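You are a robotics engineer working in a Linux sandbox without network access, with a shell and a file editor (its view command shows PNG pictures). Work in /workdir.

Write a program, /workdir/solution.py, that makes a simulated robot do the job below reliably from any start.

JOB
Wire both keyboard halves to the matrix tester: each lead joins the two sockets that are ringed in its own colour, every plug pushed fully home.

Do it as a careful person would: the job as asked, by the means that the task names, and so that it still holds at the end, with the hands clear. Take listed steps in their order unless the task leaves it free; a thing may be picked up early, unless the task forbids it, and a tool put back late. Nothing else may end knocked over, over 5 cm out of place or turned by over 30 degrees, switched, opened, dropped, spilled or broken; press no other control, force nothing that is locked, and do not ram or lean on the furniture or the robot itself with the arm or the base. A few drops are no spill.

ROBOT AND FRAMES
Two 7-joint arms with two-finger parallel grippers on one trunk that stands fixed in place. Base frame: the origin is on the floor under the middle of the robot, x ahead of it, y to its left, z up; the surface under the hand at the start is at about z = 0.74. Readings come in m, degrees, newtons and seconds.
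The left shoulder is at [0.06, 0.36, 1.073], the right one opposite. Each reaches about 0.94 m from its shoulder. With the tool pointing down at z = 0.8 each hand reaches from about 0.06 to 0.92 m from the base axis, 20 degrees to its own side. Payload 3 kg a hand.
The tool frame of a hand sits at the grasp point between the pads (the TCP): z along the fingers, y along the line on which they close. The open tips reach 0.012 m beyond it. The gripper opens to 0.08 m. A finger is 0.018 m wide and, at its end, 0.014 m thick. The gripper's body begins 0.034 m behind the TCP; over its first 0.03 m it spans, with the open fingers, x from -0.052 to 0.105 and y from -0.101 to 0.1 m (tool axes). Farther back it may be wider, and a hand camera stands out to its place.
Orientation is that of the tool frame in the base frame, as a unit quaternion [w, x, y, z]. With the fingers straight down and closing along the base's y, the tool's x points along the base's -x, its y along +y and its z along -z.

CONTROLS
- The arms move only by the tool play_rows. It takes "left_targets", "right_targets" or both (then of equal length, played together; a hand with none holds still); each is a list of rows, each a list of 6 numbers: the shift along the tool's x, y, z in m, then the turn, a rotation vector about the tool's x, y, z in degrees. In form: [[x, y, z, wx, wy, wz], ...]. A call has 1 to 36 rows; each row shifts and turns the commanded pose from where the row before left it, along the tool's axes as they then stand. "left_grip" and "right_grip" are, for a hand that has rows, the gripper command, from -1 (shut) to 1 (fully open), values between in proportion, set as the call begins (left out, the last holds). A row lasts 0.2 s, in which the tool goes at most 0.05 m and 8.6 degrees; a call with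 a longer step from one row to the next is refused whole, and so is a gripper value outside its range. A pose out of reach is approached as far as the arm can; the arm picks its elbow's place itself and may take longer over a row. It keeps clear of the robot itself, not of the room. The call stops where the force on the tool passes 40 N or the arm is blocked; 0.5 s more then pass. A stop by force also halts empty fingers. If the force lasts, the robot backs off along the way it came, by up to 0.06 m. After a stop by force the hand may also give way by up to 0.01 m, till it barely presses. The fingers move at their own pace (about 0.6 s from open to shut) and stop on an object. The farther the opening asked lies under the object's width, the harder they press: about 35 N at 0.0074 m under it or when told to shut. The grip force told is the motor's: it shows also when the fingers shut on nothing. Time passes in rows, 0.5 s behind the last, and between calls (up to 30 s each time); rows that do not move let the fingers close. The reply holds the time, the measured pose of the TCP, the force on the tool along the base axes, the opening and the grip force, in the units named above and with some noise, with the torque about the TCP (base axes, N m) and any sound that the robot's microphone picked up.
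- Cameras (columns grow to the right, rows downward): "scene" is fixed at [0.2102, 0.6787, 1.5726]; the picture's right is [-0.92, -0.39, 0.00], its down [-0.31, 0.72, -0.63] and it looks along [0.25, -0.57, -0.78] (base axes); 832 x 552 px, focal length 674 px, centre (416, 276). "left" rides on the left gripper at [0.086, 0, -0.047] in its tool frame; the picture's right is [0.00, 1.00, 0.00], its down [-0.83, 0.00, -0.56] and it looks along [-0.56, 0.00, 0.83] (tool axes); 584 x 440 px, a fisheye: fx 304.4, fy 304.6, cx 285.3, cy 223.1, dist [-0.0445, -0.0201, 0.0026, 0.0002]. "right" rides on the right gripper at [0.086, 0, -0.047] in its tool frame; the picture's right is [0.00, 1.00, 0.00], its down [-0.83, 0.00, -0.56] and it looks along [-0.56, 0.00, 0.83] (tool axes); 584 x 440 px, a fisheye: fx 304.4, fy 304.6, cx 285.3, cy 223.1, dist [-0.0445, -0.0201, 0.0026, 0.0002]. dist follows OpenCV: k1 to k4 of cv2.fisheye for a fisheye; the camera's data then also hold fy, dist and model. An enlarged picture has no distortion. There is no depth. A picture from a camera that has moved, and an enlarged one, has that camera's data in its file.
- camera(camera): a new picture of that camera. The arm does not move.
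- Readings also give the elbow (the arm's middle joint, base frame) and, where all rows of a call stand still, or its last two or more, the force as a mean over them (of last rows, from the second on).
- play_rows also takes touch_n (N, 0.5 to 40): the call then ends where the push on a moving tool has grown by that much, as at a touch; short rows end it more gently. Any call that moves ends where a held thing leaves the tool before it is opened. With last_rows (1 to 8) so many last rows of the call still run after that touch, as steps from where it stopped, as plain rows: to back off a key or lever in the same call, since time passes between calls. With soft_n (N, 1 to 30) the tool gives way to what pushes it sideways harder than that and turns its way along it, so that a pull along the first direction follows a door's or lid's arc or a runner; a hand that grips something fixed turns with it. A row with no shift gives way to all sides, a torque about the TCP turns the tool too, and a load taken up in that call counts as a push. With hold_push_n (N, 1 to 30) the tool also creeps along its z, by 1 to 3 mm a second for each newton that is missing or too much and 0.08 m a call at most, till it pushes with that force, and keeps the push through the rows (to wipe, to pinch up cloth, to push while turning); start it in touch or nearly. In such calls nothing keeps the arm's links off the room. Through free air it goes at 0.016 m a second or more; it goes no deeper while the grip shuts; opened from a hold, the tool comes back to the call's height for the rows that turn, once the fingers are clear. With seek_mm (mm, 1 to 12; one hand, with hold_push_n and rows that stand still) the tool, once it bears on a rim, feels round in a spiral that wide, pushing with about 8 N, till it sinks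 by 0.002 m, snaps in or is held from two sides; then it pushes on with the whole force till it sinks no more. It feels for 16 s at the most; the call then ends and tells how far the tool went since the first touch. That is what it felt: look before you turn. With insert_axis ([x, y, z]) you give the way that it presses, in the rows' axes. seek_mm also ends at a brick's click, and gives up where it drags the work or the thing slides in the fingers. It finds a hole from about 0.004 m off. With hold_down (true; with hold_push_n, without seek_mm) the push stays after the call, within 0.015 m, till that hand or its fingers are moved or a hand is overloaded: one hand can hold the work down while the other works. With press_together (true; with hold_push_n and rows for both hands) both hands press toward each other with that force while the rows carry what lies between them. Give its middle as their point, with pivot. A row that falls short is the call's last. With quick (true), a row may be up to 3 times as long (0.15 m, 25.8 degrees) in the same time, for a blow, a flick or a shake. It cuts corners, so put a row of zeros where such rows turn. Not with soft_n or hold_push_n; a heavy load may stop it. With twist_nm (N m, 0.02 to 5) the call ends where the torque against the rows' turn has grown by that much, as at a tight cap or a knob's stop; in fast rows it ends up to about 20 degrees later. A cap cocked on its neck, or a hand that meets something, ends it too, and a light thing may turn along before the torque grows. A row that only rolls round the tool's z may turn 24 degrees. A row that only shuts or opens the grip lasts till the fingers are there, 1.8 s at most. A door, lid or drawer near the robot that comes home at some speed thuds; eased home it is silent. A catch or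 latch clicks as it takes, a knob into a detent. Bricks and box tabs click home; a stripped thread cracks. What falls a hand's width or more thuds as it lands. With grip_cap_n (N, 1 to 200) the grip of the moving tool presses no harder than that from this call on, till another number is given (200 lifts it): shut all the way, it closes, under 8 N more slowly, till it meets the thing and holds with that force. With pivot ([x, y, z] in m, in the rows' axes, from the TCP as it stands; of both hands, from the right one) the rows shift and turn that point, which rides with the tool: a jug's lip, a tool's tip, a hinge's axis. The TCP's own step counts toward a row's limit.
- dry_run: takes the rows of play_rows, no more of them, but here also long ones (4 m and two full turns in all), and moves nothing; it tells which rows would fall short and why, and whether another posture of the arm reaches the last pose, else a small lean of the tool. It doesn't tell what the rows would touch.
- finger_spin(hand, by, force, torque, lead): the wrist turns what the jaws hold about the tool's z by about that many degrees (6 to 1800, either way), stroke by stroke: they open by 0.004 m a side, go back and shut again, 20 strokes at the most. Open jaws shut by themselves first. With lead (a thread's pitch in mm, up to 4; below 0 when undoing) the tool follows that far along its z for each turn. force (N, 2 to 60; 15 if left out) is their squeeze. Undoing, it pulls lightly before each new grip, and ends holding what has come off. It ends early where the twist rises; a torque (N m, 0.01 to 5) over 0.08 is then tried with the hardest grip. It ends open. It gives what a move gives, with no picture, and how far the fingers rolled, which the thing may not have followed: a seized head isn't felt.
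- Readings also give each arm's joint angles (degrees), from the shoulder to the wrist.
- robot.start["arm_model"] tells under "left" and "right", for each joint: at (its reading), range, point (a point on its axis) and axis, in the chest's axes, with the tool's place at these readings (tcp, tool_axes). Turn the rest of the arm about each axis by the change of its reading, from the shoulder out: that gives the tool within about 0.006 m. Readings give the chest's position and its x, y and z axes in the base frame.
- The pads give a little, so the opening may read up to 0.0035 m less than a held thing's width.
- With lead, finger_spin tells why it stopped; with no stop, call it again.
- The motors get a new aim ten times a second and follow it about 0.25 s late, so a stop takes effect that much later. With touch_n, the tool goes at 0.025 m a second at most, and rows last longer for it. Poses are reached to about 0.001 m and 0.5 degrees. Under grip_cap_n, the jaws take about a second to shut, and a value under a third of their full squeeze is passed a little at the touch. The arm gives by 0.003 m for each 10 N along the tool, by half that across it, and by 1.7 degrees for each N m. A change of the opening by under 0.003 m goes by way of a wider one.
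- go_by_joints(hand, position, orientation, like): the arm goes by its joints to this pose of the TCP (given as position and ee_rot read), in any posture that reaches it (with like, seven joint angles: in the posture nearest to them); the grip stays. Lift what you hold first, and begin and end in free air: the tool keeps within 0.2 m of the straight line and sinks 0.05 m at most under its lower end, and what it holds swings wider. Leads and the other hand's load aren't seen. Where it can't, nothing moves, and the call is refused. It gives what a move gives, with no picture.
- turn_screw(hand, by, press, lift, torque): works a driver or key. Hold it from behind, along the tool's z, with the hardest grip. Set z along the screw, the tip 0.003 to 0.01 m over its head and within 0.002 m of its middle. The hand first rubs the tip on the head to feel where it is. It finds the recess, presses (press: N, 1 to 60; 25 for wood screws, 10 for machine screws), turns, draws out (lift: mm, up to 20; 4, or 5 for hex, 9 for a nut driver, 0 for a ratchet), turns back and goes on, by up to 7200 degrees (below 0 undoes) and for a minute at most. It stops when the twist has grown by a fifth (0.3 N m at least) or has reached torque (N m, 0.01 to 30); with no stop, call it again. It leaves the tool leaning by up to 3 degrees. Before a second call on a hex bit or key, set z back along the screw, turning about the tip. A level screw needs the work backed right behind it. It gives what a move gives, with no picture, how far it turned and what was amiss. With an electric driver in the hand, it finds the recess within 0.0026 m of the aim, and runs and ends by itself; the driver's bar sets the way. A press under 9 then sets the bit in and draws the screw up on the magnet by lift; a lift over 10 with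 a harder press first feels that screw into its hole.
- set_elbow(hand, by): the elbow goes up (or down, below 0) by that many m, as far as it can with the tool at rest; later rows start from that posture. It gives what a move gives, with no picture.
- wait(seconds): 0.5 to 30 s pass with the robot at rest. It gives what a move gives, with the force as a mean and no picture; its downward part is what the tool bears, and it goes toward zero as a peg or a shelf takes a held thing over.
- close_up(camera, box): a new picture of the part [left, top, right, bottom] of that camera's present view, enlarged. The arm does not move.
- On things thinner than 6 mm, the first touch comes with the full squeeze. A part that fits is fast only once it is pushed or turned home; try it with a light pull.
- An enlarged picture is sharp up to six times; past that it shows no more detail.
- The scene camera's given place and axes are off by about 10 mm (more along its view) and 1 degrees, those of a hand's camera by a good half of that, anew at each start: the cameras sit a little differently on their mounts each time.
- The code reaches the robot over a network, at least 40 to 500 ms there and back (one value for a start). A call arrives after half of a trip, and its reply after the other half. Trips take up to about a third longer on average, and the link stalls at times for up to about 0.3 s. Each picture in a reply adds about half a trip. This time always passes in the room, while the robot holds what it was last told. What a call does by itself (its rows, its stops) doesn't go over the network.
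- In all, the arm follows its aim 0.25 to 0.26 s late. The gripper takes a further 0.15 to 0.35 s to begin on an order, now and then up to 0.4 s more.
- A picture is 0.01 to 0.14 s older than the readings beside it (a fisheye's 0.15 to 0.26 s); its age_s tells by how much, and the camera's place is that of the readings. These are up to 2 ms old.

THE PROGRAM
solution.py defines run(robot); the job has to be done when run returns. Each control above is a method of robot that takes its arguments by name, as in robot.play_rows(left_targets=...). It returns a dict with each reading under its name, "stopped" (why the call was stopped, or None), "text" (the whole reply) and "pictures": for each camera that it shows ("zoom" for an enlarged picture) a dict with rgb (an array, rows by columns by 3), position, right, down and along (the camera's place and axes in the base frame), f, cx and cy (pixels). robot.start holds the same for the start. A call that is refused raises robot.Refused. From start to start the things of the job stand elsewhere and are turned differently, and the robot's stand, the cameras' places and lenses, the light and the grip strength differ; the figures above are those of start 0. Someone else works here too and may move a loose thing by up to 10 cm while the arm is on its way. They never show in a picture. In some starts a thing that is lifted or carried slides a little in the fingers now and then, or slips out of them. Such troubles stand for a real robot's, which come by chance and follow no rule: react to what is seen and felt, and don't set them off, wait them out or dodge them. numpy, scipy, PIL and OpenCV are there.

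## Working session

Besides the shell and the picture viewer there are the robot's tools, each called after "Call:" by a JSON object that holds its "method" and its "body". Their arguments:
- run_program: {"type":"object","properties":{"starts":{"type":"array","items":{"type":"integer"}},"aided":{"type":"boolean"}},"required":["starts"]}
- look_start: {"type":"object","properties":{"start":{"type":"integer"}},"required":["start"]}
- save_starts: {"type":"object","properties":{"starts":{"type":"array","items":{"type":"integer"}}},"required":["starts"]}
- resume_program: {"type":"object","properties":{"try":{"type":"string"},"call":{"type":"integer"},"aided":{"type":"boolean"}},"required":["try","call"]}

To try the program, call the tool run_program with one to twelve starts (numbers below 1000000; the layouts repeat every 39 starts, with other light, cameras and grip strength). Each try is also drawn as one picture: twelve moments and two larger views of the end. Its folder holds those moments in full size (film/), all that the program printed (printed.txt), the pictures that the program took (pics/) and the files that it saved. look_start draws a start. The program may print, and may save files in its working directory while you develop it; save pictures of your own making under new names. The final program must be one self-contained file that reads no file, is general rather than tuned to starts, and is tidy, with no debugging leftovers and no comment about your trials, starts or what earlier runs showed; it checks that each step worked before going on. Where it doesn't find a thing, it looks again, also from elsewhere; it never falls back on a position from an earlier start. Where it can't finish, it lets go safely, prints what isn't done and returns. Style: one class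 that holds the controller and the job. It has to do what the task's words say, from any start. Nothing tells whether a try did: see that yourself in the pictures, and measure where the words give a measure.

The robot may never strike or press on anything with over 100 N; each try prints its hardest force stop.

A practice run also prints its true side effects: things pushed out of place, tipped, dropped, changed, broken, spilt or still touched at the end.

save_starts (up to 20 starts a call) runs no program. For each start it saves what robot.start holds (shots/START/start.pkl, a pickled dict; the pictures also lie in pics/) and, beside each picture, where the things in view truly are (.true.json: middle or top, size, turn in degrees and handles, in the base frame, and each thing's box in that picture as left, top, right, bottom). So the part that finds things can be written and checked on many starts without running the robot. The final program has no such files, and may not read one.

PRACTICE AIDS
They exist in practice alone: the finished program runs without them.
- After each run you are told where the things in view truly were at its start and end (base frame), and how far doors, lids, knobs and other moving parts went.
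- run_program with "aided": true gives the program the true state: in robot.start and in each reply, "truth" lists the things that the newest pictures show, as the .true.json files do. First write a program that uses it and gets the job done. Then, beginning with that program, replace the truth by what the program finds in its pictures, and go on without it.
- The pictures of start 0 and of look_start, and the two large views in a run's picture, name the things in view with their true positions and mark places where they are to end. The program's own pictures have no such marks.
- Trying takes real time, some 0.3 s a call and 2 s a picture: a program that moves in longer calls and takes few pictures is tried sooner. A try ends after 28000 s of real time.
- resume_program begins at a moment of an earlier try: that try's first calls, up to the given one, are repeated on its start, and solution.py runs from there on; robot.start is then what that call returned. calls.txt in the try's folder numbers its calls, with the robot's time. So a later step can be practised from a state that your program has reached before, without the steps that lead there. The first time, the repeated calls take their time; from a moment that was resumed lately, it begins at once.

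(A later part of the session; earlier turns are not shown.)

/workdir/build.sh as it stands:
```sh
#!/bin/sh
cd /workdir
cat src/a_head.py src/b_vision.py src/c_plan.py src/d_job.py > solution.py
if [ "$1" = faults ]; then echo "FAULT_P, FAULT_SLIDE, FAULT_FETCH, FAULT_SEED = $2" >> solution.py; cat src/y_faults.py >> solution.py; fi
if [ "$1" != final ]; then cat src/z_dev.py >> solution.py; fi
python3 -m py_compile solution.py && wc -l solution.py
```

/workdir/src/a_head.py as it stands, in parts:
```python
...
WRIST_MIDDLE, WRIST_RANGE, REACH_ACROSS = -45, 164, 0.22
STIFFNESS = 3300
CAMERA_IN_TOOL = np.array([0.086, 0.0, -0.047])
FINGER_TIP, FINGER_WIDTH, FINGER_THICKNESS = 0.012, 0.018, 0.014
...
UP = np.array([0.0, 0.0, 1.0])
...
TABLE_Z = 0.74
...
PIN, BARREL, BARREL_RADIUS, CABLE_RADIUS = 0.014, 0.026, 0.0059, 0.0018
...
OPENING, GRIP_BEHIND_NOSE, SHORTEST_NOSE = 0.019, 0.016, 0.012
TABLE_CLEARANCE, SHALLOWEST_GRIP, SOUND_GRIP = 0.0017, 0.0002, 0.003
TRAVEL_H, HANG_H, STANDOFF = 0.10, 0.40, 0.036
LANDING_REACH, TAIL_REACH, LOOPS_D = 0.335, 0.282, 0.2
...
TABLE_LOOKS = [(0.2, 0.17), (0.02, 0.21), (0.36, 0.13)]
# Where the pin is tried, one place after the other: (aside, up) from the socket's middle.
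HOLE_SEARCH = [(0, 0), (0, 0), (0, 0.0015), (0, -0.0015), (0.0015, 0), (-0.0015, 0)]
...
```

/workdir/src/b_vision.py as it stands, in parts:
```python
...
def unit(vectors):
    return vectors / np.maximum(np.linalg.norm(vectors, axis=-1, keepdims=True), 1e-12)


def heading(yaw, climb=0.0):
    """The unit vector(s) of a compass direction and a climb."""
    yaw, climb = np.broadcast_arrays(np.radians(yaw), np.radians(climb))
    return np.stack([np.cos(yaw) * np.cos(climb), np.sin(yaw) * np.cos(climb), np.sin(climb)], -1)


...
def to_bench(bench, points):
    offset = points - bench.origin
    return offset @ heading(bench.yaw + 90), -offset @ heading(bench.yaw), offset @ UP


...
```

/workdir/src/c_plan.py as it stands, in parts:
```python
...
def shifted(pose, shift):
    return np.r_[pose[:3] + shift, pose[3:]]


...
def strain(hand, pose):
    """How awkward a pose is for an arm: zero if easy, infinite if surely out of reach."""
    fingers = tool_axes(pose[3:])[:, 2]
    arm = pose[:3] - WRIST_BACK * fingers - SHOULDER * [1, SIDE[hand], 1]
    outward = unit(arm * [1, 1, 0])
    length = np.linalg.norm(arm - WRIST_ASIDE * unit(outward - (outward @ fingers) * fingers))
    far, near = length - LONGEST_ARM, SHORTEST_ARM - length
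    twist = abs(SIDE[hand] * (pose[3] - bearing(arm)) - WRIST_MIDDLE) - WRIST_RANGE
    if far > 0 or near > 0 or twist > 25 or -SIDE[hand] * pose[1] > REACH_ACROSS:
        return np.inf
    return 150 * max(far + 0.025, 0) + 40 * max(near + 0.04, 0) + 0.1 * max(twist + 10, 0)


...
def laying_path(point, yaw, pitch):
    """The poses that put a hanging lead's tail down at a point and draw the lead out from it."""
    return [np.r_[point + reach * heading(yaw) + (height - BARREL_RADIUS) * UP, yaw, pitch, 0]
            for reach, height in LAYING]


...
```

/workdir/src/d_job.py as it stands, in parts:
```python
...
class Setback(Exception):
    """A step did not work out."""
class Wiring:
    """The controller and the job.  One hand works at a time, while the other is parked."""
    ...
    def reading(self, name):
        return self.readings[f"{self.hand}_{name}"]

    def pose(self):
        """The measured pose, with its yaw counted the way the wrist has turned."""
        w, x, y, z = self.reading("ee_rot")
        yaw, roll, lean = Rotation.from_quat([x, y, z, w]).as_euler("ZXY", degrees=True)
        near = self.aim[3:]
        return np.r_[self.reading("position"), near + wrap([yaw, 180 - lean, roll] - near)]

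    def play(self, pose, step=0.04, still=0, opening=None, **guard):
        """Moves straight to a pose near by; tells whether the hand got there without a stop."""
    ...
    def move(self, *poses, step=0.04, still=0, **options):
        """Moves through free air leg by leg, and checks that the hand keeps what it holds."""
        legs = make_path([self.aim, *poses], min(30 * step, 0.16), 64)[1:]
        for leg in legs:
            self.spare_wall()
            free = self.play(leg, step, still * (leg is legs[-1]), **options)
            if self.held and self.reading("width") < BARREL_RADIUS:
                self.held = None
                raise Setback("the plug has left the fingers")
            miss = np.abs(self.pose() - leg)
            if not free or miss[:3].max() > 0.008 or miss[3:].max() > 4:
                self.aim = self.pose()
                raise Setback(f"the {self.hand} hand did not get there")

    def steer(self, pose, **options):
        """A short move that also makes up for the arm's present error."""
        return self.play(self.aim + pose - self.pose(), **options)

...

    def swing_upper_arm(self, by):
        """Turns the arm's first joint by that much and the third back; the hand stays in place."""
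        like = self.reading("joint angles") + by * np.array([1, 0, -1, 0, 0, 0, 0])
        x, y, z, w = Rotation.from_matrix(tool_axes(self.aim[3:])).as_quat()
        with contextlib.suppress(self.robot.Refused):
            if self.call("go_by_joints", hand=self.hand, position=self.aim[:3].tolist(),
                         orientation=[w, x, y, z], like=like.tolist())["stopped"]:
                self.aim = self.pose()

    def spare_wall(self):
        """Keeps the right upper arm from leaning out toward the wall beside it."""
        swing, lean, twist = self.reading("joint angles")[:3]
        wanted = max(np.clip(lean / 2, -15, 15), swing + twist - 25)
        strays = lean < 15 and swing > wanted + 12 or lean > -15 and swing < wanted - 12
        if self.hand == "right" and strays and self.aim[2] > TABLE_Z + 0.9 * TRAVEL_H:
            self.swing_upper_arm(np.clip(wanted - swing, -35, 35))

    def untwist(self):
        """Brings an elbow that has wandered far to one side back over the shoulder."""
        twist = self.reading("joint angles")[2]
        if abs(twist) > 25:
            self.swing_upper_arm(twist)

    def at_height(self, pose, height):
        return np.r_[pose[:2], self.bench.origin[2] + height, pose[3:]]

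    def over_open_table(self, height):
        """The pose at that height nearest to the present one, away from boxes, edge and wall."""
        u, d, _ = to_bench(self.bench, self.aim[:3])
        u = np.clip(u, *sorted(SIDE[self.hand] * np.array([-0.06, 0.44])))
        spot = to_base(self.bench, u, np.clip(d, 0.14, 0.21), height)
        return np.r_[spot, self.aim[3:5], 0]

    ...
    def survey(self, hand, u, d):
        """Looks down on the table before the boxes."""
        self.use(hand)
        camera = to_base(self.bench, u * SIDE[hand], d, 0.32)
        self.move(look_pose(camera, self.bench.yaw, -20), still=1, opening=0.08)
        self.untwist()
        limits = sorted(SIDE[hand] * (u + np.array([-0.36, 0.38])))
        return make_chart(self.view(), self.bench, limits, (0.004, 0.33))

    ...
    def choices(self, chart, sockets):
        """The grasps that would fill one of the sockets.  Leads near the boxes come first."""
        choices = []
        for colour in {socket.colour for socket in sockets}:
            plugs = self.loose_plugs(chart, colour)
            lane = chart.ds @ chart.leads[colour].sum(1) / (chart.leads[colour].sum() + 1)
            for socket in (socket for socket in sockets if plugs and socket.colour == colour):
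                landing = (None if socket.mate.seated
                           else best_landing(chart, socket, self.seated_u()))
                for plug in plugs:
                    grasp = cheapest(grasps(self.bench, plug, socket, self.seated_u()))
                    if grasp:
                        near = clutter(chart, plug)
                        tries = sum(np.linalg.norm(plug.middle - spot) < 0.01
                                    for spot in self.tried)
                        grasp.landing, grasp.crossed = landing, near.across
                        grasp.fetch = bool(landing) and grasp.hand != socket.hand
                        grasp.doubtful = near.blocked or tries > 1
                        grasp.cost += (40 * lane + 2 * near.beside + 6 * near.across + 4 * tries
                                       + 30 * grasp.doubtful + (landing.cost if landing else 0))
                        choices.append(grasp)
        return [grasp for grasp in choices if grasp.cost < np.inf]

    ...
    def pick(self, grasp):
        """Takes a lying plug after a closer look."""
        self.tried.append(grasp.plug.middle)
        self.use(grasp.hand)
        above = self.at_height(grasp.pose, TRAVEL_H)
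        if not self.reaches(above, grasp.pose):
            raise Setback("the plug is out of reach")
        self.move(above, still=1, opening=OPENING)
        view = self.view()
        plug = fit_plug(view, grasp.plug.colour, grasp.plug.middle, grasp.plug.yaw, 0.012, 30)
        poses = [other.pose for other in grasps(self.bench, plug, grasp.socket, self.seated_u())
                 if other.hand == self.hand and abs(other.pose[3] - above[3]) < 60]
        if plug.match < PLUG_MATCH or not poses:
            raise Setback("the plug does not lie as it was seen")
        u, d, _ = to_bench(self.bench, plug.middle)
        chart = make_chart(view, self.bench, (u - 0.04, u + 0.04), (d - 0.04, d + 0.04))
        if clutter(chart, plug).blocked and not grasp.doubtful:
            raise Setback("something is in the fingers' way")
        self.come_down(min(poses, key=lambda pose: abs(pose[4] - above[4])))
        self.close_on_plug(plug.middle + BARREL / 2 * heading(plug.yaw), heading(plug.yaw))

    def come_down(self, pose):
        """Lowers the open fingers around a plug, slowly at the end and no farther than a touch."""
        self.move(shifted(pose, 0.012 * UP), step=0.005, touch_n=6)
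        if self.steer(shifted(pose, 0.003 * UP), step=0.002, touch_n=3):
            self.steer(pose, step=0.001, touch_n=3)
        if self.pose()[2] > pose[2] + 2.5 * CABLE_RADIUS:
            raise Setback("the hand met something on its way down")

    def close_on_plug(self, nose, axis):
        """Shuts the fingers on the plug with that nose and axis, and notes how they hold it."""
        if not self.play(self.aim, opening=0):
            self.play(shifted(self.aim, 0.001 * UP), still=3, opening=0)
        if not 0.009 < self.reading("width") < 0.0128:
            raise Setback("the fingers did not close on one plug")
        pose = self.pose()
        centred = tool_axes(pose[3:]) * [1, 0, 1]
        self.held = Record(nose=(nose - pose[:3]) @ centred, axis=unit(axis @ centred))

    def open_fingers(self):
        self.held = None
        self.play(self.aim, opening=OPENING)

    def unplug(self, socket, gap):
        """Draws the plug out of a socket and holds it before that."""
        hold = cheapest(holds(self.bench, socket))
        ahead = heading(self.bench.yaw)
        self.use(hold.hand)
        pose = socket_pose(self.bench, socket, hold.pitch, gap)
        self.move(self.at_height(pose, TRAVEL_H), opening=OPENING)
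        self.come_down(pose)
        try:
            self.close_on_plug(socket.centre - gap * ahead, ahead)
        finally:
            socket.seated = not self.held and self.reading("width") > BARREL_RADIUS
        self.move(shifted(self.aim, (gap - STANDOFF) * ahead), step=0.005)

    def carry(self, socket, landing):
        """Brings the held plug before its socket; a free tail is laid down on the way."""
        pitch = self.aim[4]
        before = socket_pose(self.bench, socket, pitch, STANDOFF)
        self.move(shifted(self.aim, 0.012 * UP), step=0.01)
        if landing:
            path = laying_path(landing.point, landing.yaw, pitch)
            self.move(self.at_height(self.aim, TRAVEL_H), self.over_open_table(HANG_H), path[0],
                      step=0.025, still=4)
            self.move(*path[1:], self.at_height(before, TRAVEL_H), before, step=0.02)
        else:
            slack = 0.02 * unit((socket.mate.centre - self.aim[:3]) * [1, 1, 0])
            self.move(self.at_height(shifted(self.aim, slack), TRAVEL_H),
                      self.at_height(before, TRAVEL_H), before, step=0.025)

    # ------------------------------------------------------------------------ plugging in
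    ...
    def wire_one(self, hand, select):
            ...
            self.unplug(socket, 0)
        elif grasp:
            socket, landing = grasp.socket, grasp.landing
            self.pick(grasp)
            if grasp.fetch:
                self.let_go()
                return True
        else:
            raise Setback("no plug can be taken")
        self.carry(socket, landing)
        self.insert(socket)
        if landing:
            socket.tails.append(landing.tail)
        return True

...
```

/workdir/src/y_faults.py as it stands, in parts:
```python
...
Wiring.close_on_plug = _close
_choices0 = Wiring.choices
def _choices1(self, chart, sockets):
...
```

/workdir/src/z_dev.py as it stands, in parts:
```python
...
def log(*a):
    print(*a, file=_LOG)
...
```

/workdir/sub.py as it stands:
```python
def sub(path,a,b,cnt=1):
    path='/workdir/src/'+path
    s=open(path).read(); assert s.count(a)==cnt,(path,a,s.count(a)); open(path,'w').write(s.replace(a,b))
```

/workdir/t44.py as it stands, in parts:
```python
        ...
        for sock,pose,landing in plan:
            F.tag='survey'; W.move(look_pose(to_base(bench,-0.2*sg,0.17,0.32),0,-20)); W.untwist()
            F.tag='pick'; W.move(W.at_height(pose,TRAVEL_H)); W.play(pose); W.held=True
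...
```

```bash
cd /workdir && cp -r src src_v3 && cat sub.py && python3 - <<'EOF'
from sub import sub
sub('d_job.py','''        self.move(shifted(self.aim, 0.012 * UP), step=0.01)
        if landing:
            path = laying_path(landing.point, landing.yaw, pitch)
            self.move(self.at_height(self.aim, TRAVEL_H), self.over_open_table(HANG_H), path[0],
                      step=0.025, still=4)
            self.move(*path[1:], self.at_height(before, TRAVEL_H), before, step=0.02)
        else:
            slack = 0.02 * unit((socket.mate.centre - self.aim[:3]) * [1, 1, 0])
            self.move(self.at_height(shifted(self.aim, slack), TRAVEL_H),
                      self.at_height(before, TRAVEL_H), before, step=0.025)
''','''        if landing:
            path = laying_path(landing.point, landing.yaw, pitch)
            self.lift(landing.yaw)
            self.move(self.over_open_table(HANG_H), path[0], step=0.025, still=4)
            self.move(*path[1:], self.at_height(before, TRAVEL_H), before, step=0.02)
        else:
            self.lift(self.bench.yaw, 0.02 * unit((socket.mate.centre - self.aim[:3]) * [1, 1, 0]))
            self.move(self.at_height(before, TRAVEL_H), before, step=0.025)
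''')
sub('d_job.py','''    def carry(self, socket, landing):''','''    def lift(self, yaw, slack=0):
        """Lifts what was taken, and begins to turn toward a yaw to ease the wrist."""
        self.move(shifted(self.aim, 0.012 * UP), step=0.01)
        turn = [0, 0, 0, np.clip(yaw - self.aim[3], -25, 25), 0, 0]
        self.move(self.at_height(shifted(self.aim, slack), TRAVEL_H) + turn, step=0.025)

    def carry(self, socket, landing):''')
EOF
(python3 t44.py 2 200 right sym45 | tail -9 > /tmp/r.txt) & (cd /workdir; python3 t44.py 2 200 right sym30 | tail -9 > /tmp/l.txt); wait; cat /tmp/r.txt /tmp/l.txt
```

```text
def sub(path,a,b,cnt=1):
    path='/workdir/src/'+path
    s=open(path).read(); assert s.count(a)==cnt,(path,a,s.count(a)); open(path,'w').write(s.replace(a,b))
FAIL pick 0.573 [   0.4    -0.22    0.75 -103.1     0.      0.  ] [  0.4   -0.22   0.84 -97.67  -0.28   0.04] [ 24.   0.  -2. 162.   1.  18. 119.]
-0.002 carry [-44.  25.  55. 140. -41.  32.  89.] [ 0.52 -0.23  0.84] 0.673 trial 172
0.009 carry [-18.  18.   1. 161. -23.   1. 106.] [ 0.4  -0.42  0.76] 0.523 trial 168
0.010 pick [-16.  19.   0. 160. -17.   0.  92.] [ 0.41 -0.43  0.75] 0.623 trial 114
0.012 carry [-18.  16.   2. 163. -29.   1.  93.] [ 0.39 -0.41  0.76] 0.523 trial 13
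right sym45 fails 1 wall<0: 1 j1>110: 2 resets 8.5 calls 70 dev [0.019 0.019 0.022]
[55, 172]
FAIL pick 0.573 [   0.4    -0.22    0.75 -103.1     0.      0.  ] [  0.4   -0.22   0.84 -97.67  -0.28   0.04] [ 24.   0.  -2. 162.   1.  18. 119.]
-0.002 carry [-44.  25.  55. 140. -41.  32.  89.] [ 0.52 -0.23  0.84] 0.673 trial 172
0.003 carry [-22.  17.   4. 161. -27.   3. 110.] [ 0.4  -0.42  0.76] 0.523 trial 168
0.010 pick [-16.  19.   0. 160. -17.   0.  92.] [ 0.41 -0.43  0.75] 0.623 trial 114
0.012 carry [-18.  16.   2. 163. -29.   1.  93.] [ 0.39 -0.41  0.76] 0.523 trial 13
right sym30 fails 1 wall<0: 1 j1>110: 2 resets 8.3 calls 70 dev [0.019 0.019 0.02 ]
[55, 172]
```

```bash
cd /workdir && python3 - <<'EOF'
import re,glob
n=0; Fs=[]
for f in sorted(glob.glob('runs/01[2345]_*/log.txt')):
    L=open(f).read().split('\n'); inpick=False
    for i,l in enumerate(L):
        if l.startswith('> '): inpick=l.startswith('> pick'); ctx=l
        if inpick and 'grip=-1' in l and 'FAULT' not in ''.join(L[i-3:i]):
            n+=1
            F=eval(re.search(r'F (\[.*?\])',l)[1]); Fs.append(F[2])
            goal=re.search(r'pose=\((.*?)\)',ctx)[1].split()
            z=float(re.search(r'rows \((.*?)\)',L[i-1])[1].split()[2])
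            if 'STOP' in L[i-1] or 'STOP' in l or abs(F[2])>6:
                if 'start88' not in f: print(f[5:16],re.search('#\d+',l)[0],'goal',goal[2],goal[4:],'over %.1f'%((z-float(goal[2]))*1e3),'touch' if 'STOP' in L[i-1] else '-',F,re.search(r'w (\S+)',l)[1],'STOP' if 'STOP' in l else '',L[i+1][:40] if L[i+1].startswith('!!') else '')
print(n)
EOF
```

```text
012_start1/ #294 goal 0.7533 ['0.0', '0.0'] over 4.1 touch [-2.1, -0.4, 1.2] 0.0102  
012_start1/ #337 goal 0.7533 ['0.0', '0.0'] over -1.1 touch [0.0, 0.1, 0.2] 0.0107  
012_start14 #63 goal 0.7530 ['0.0', '0.0'] over 2.8 touch [0.2, 0.2, -0.1] 0.0104  
012_start14 #84 goal 0.7537 ['5.0', '0.0'] over 2.0 touch [0.0, 0.3, 0.9] 0.0105  
012_start14 #193 goal 0.7530 ['0.0', '0.0'] over -0.8 touch [-0.2, -0.1, -0.6] 0.0106  
012_start14 #213 goal 0.7530 ['0.0', '0.0'] over 0.6 touch [0.2, 0.2, -0.6] 0.0107  
012_start14 #234 goal 0.7530 ['0.0', '0.0'] over 4.3 touch [0.4, -0.4, 0.1] 0.0105  
012_start14 #253 goal 0.7530 ['0.0', '0.0'] over -0.8 touch [-1.6, -0.2, 3.7] 0.0108  
012_start17 #126 goal 0.7527 ['0.0', '0.0'] over -0.2 touch [0.3, 0.5, 0.9] 0.0107  
012_start18 #177 goal 0.7529 ['0.0', '0.0'] over -0.5 touch [-0.4, 0.5, -0.3] 0.011  
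012_start18 #341 goal 0.7529 ['0.0', '0.0'] over -0.4 touch [-0.8, -0.2, 0.1] 0.0107  
012_start19 #62 goal 0.7532 ['0.0', '0.0'] over 2.7 touch [-0.1, -0.2, 0.3] 0.0108  
012_start4/ #39 goal 0.7529 ['0.0', '0.0'] over -0.7 touch [-0.3, 0.3, 1.3] 0.0113  
012_start4/ #61 goal 0.7529 ['0.0', '0.0'] over -0.5 touch [-0.3, -0.3, -0.3] 0.0107  
012_start5/ #128 goal 0.7527 ['0.0', '0.0'] over -0.5 touch [-0.3, 0.3, -0.4] 0.0111  
012_start5/ #166 goal 0.7527 ['0.0', '0.0'] over -0.4 touch [0.8, 0.2, 0.6] 0.0109  
012_start5/ #249 goal 0.7527 ['0.0', '0.0'] over -0.4 touch [0.7, 0.4, 0.9] 0.0108  
012_start7/ #39 goal 0.7526 ['0.0', '0.0'] over -0.3 touch [-0.2, 1.2, 0.5] 0.0107  
012_start7/ #150 goal 0.7526 ['0.0', '0.0'] over -0.1 touch [0.3, 0.5, 0.3] 0.0108  
012_start7/ #254 goal 0.7526 ['0.0', '0.0'] over -0.4 touch [0.2, -0.2, -0.3] 0.0107  
012_start7/ #294 goal 0.7526 ['0.0', '0.0'] over -0.1 touch [-0.2, -0.7, 0.3] 0.0106  
012_start9/ #39 goal 0.7556 ['0.0', '6.0'] over 1.7 touch [1.0, -0.4, 0.7] 0.0101  
014_start39 #147 goal 0.7530 ['0.0', '0.0'] over -0.5 touch [-0.5, 0.6, -0.2] 0.0105  
014_start39 #233 goal 0.7530 ['0.0', '0.0'] over -0.5 touch [0.6, -1.2, -0.2] 0.0107  
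014_start39 #559 goal 0.7530 ['0.0', '0.0'] over -0.5 touch [0.2, 0.7, 0.9] 0.011  
014_start40 #359 goal 0.7533 ['0.0', '0.0'] over -0.9 touch [-0.4, 0.0, 0.7] 0.0107  
014_start43 #101 goal 0.7524 ['0.0', '0.0'] over 0.0 touch [-1.0, -0.2, 0.5] 0.0111  
014_start43 #182 goal 0.7524 ['0.0', '0.0'] over 0.0 touch [0.1, 0.9, 0.2] 0.0113  
014_start43 #214 goal 0.7524 ['0.0', '0.0'] over 0.1 touch [0.3, 0.4, -0.2] 0.011  
014_start43 #275 goal 0.7524 ['0.0', '0.0'] over 0.0 touch [0.5, 0.2, -0.7] 0.011  
014_start43 #445 goal 0.7524 ['0.0', '0.0'] over -0.1 touch [1.0, -1.1, 0.5] 0.0111  
014_start47 #196 goal 0.7530 ['0.0', '0.0'] over 2.9 touch [0.3, -0.1, -0.4] 0.0103  
014_start47 #367 goal 0.7530 ['0.0', '0.0'] over -0.6 touch [0.4, 0.6, 0.1] 0.0107  
014_start49 #175 goal 0.7532 ['0.0', '0.0'] over 2.4 touch [0.1, -0.5, 0.5] 0.0107  
014_start49 #468 goal 0.7532 ['0.0', '0.0'] over -0.7 touch [-0.4, 0.1, 0.1] 0.0109  
014_start49 #529 goal 0.7532 ['0.0', '0.0'] over -1.0 touch [0.0, -0.7, -0.3] 0.0109  
014_start51 #104 goal 0.7530 ['0.0', '0.0'] over -0.7 touch [-0.4, 0.7, 3.6] 0.0107  
014_start55 #211 goal 0.7530 ['0.0', '0.0'] over 2.6 touch [-0.5, -0.2, 0.5] 0.0106  
014_start58 #96 goal 0.7524 ['0.0', '0.0'] over 3.5 touch [0.1, 0.8, -0.5] 0.0105  
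014_start58 #144 goal 0.7524 ['0.0', '0.0'] over -0.1 - [-0.5, -0.1, 0.6] 0.0109 STOP 
014_start58 #145 goal 0.7524 ['0.0', '0.0'] over 0.0 touch [-1.0, -0.3, 0.1] 0.0109  
014_start58 #185 goal 0.7524 ['0.0', '0.0'] over 0.1 touch [0.4, -0.2, 0.0] 0.011  
014_start58 #210 goal 0.7524 ['0.0', '0.0'] over 0.1 touch [0.0, -0.5, 0.7] 0.0106  
014_start58 #275 goal 0.7524 ['0.0', '0.0'] over 0.0 touch [0.1, -0.1, 0.7] 0.0108  
014_start58 #386 goal 0.7524 ['0.0', '0.0'] over -0.1 touch [0.2, -0.3, -0.2] 0.0108  
014_start58 #454 goal 0.7524 ['0.0', '0.0'] over 3.4 touch [-0.2, 0.1, 0.0] 0.0105  
014_start58 #481 goal 0.7524 ['0.0', '0.0'] over -0.1 touch [0.0, -0.2, -0.3] 0.0105  
014_start58 #575 goal 0.7524 ['0.0', '0.0'] over 0.0 touch [0.1, -0.6, 3.1] 0.0107  
015_start86 #166 goal 0.7539 ['0.0', '0.0'] over 1.9 touch [-0.4, 0.0, 1.1] 0.0106  
015_start86 #441 goal 0.7570 ['5.0', '6.0'] over 2.9 touch [-3.7, -0.1, 9.1] 0.0026  !! pick the fingers did not close on one
015_start94 #689 goal 0.7562 ['0.0', '-6.0'] over 2.7 touch [0.5, 0.0, -0.4] 0.0024  !! pick the fingers did not close on one
524<stdin>:13: SyntaxWarning: invalid escape sequence '\d'
```

```bash
cd /workdir && python3 - <<'EOF'
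from sub import sub
sub('d_job.py','''            self.spare_wall()
''','''            self.mind_elbow()
''')
sub('d_job.py','''    def swing_upper_arm(self, by):
        """Turns the arm's first joint by that much and the third back; the hand stays in place."""
        like = self.reading("joint angles") + by * np.array([1, 0, -1, 0, 0, 0, 0])
''','''    def take_posture(self, like):
        """Changes to the posture nearest to these joint angles that leaves the hand in place."""
''')
sub('d_job.py','''    def spare_wall(self):
        """Keeps the right upper arm from leaning out toward the wall beside it."""
        swing, lean, twist = self.reading("joint angles")[:3]
        wanted = max(np.clip(lean / 2, -15, 15), swing + twist - 25)
        strays = lean < 15 and swing > wanted + 12 or lean > -15 and swing < wanted - 12
        if self.hand == "right" and strays and self.aim[2] > TABLE_Z + 0.9 * TRAVEL_H:
            self.swing_upper_arm(np.clip(wanted - swing, -35, 35))

    def untwist(self):
        """Brings an elbow that has wandered far to one side back over the shoulder."""
        twist = self.reading("joint angles")[2]
        if abs(twist) > 25:
            self.swing_upper_arm(twist)
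''','''    def mind_elbow(self):
        """Keeps the upper arm from twisting far, and the right one from leaning to the wall."""
        joints = self.reading("joint angles")
        swing, lean, twist = joints[:3]
        by = max(np.clip(lean / 2, -15, 15), swing + twist - 25) - swing
        wallward = self.hand == "right" and lean * np.sign(by) > -15
        if abs(by) > (12 if wallward else 35) and self.aim[2] > TABLE_Z + 0.9 * TRAVEL_H:
            self.take_posture(joints + np.clip(by, -35, 35) * np.array([1, 0, -1, 0, 0, 0, 0]))
''')
sub('d_job.py','''        self.untwist()
''','''        if np.abs(self.reading("joint angles")[:3]).max() > 60:
            self.take_posture(EASY_POSTURE)
''')
sub('a_head.py','''STIFFNESS = 3300
''','''EASY_POSTURE = np.array([0, 0, 0, 110, 0, 70, 0])
STIFFNESS = 3300
''')
sub('c_plan.py','0.1 * max(twist + 10, 0)','0.15 * max(twist + 10, 0)')
sub('a_head.py','''# Where the pin is tried''','''# How far ahead of a lying plug the fingers come down, try after try, before they slide onto it.
WAYS_IN = [0, 0.022, -0.022, 0.034]
# Where the pin is tried''')
sub('d_job.py','''                        grasp.doubtful = near.blocked or tries > 1
''','''                        grasp.doubtful = near.blocked or tries > 1
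                        grasp.way_in = WAYS_IN[(tries + near.blocked) % len(WAYS_IN)]
''')
sub('d_job.py','''        self.come_down(min(poses, key=lambda pose: abs(pose[4] - above[4])))
        self.close_on_plug(plug.middle + BARREL / 2 * heading(plug.yaw), heading(plug.yaw))
''','''        pose, axis = min(poses, key=lambda pose: abs(pose[4] - above[4])), heading(plug.yaw)
        if grasp.way_in:
            self.move(shifted(self.aim, grasp.way_in * axis))
        self.come_down(shifted(pose, grasp.way_in * axis))
        if grasp.way_in:
            self.steer(np.r_[pose[:2], self.pose()[2:]], step=0.003, touch_n=5)
        self.close_on_plug(plug.middle + BARREL / 2 * axis, axis)
''')
sub('d_job.py','''        if self.pose()[2] > pose[2] + 2.5 * CABLE_RADIUS:
            raise Setback("the hand met something on its way down")
''','''        if self.pose()[2] - FINGER_TIP > level + 0.0005:
            raise Setback("the fingers met something on their way down")
''')
sub('d_job.py','''    def come_down(self, pose):
        """Lowers the open fingers around a plug, slowly at the end and no farther than a touch."""''','''    def come_down(self, pose, level):
        """Lowers the fingertips past a plug's level, slowly and no farther than a touch."""''')
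sub('d_job.py','self.come_down(shifted(pose, grasp.way_in * axis))','self.come_down(shifted(pose, grasp.way_in * axis), plug.middle[2])')
sub('d_job.py','self.come_down(pose)','self.come_down(pose, socket.centre[2])')
sub('d_job.py','''        """Shuts the fingers on the plug with that nose and axis, and notes how they hold it."""
        if not self.play(self.aim, opening=0):
            self.play(shifted(self.aim, 0.001 * UP), still=3, opening=0)
        if not 0.009 < self.reading("width") < 0.0128:
            raise Setback("the fingers did not close on one plug")
''','''        """Shuts the fingers on a plug, gently at first, and notes how they hold it."""
        for squeeze, widest in ((GENTLE_SQUEEZE, 0.0142), (FULL_SQUEEZE, 0.0128)):
            self.play(self.aim, opening=0, grip_cap_n=squeeze)
            if not 0.009 < self.reading("width") < widest:
                raise Setback("the fingers did not close on one plug")
''')
sub('d_job.py','self.play(self.aim, opening=OPENING)','self.play(self.aim, opening=OPENING, grip_cap_n=FULL_SQUEEZE)')
sub('a_head.py','''TRAVEL_H, HANG_H''','''GENTLE_SQUEEZE, FULL_SQUEEZE = 6, 200
TRAVEL_H, HANG_H''')
sub('d_job.py','''            raise Setback("no plug can be taken")
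''','''            print(f"No plug for the {hand} side can be taken as it lies.")
            return False
''')
sub('y_faults.py','''_choices0 = Wiring.choices''','''if FAULT_BURY:
    Wiring.urgent = lambda self, choices: []
    _choices2 = Wiring.choices
    def _choices3(self, chart, sockets):
        r = _choices2(self, chart, sockets)
        for g in r:
            g.cost += 80 * (0.15 - to_bench(self.bench, g.plug.middle)[1]) if not g.doubtful else 0
        return r
    Wiring.choices = _choices3
_choices0 = Wiring.choices''')
EOF
sed -i 's/FAULT_FETCH, FAULT_SEED =/FAULT_FETCH, FAULT_BURY, FAULT_SEED =/' build.sh
sed -i 's/W.untwist()/(np.abs(F.q[:3]).max()>60 and W.take_posture(EASY_POSTURE))/' t44.py
(python3 t44.py 3 200 right new | tail -9 > /tmp/r.txt) & (cd /workdir; python3 t44.py 3 200 left new | tail -9 > /tmp/l.txt); wait; cat /tmp/r.txt /tmp/l.txt; cat summ.py
```

```text
FAIL pick 0.573 [   0.43   -0.39    0.75 -129.66    0.      0.  ] [   0.43   -0.39    0.84 -124.3    -0.14    0.04] [ 10.   1. -14. 161.   1.  18. 119.]
-0.003 carry [ 32. -46.   0. 149.   0.  77.   5.] [ 0.32 -0.19  1.14] 0.523 trial 43
0.001 carry [-22.  16.   3. 162. -32.   2. 117.] [ 0.39 -0.42  0.76] 0.523 trial 158
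0.007 carry [-40.  26.  54. 138. -41.  33.  88.] [ 0.52 -0.21  0.84] 0.673 trial 40
0.010 pick [-16.  20.   1. 159. -19.   1. 100.] [ 0.41 -0.42  0.75] 0.523 trial 151
right new fails 1 wall<0: 1 j1>110: 5 resets 7.7 calls 70 dev [0.019 0.019 0.041]
[31, 40, 55, 142, 166]
left new fails 0 wall<0: 19 j1>110: 3 resets 1.2 calls 70 dev [0.02  0.022 0.023]
[19, 64, 85]
import sys,re,glob,pickle,numpy as np
from types import SimpleNamespace as Record
for run in sorted(glob.glob('runs/%s_start*'%sys.argv[1]),key=lambda r:int(r.split('start')[1])):
    L=open(run+'/log.txt').read().split('\n'); S=pickle.load(open(run+'/state.pkl','rb'))
    n=0; ctx=''; ev=[]; tries=[]; match=[]; gaps=[]; t=0; ey=(9,0); tucks=0
    for l in L:
        m=re.match(r'  #(\d+)( t=(\d+))?',l)
        if m: n=int(m[1]); t=int(m[3] or t)
        m=re.match(r'  #\d+ t=\S+ r .* ey=(\S+)',l)
        if m: ey=min(ey,(float(m[1]),n))
        tucks+='go_by' in l
        if l.startswith('> '): ctx=l.split()[1]
        if l.startswith('> insert'): tries.append(0)
        if l.startswith('> unplug'): ev.append('unplug#%d'%n)
        if l.startswith('< enter'): tries[-1]+=1
        if l.startswith('< press_home False'): ev.append('nopress#%d'%n)
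        if l.startswith('< fit_held'): match.append(float(re.search(r'match=([\d.e-]+)',l)[1]))
        if l.startswith('< seat_gap'): gaps.append(9 if 'None' in l else float(l.split()[2])*1e3)
        if 'STOP' in l and 'changed by as much' not in l: ev.append('%s:%s#%d'%('F40' if '40 N' in l else 'STOP',ctx,n))
        if 'SHORT' in l: ev.append('SHORT:%s#%d'%(ctx,n))
        if l.startswith('!!'): ev.append('[#%d %s]'%(n,l[3:70]))
        if 'Traceback' in l: ev.append('CRASH')
        if re.search(r'thud|falls|lands',l): ev.append('thud#%d'%n)
    o=S['bench'].origin if S.get('bench') else np.zeros(3)
    print(run[5:],'(%.2f,%.2f)'%tuple(o[:2]),'t=%d n=%d'%(t,n),'ey%.3f#%d'%ey,'tk',tucks,'tries',''.join(map(str,tries)).replace('1'*16,'ok'),'held>=%.2f'%min(match or [0]),'gap %.1f..%.1f/%d'%(min(gaps or [0]),max(gaps or [0]),len(gaps)),*ev)
```

```bash
cd /workdir && ./build.sh faults "0, 0, 0, 1, 0"
```

```text
1271 solution.py
```

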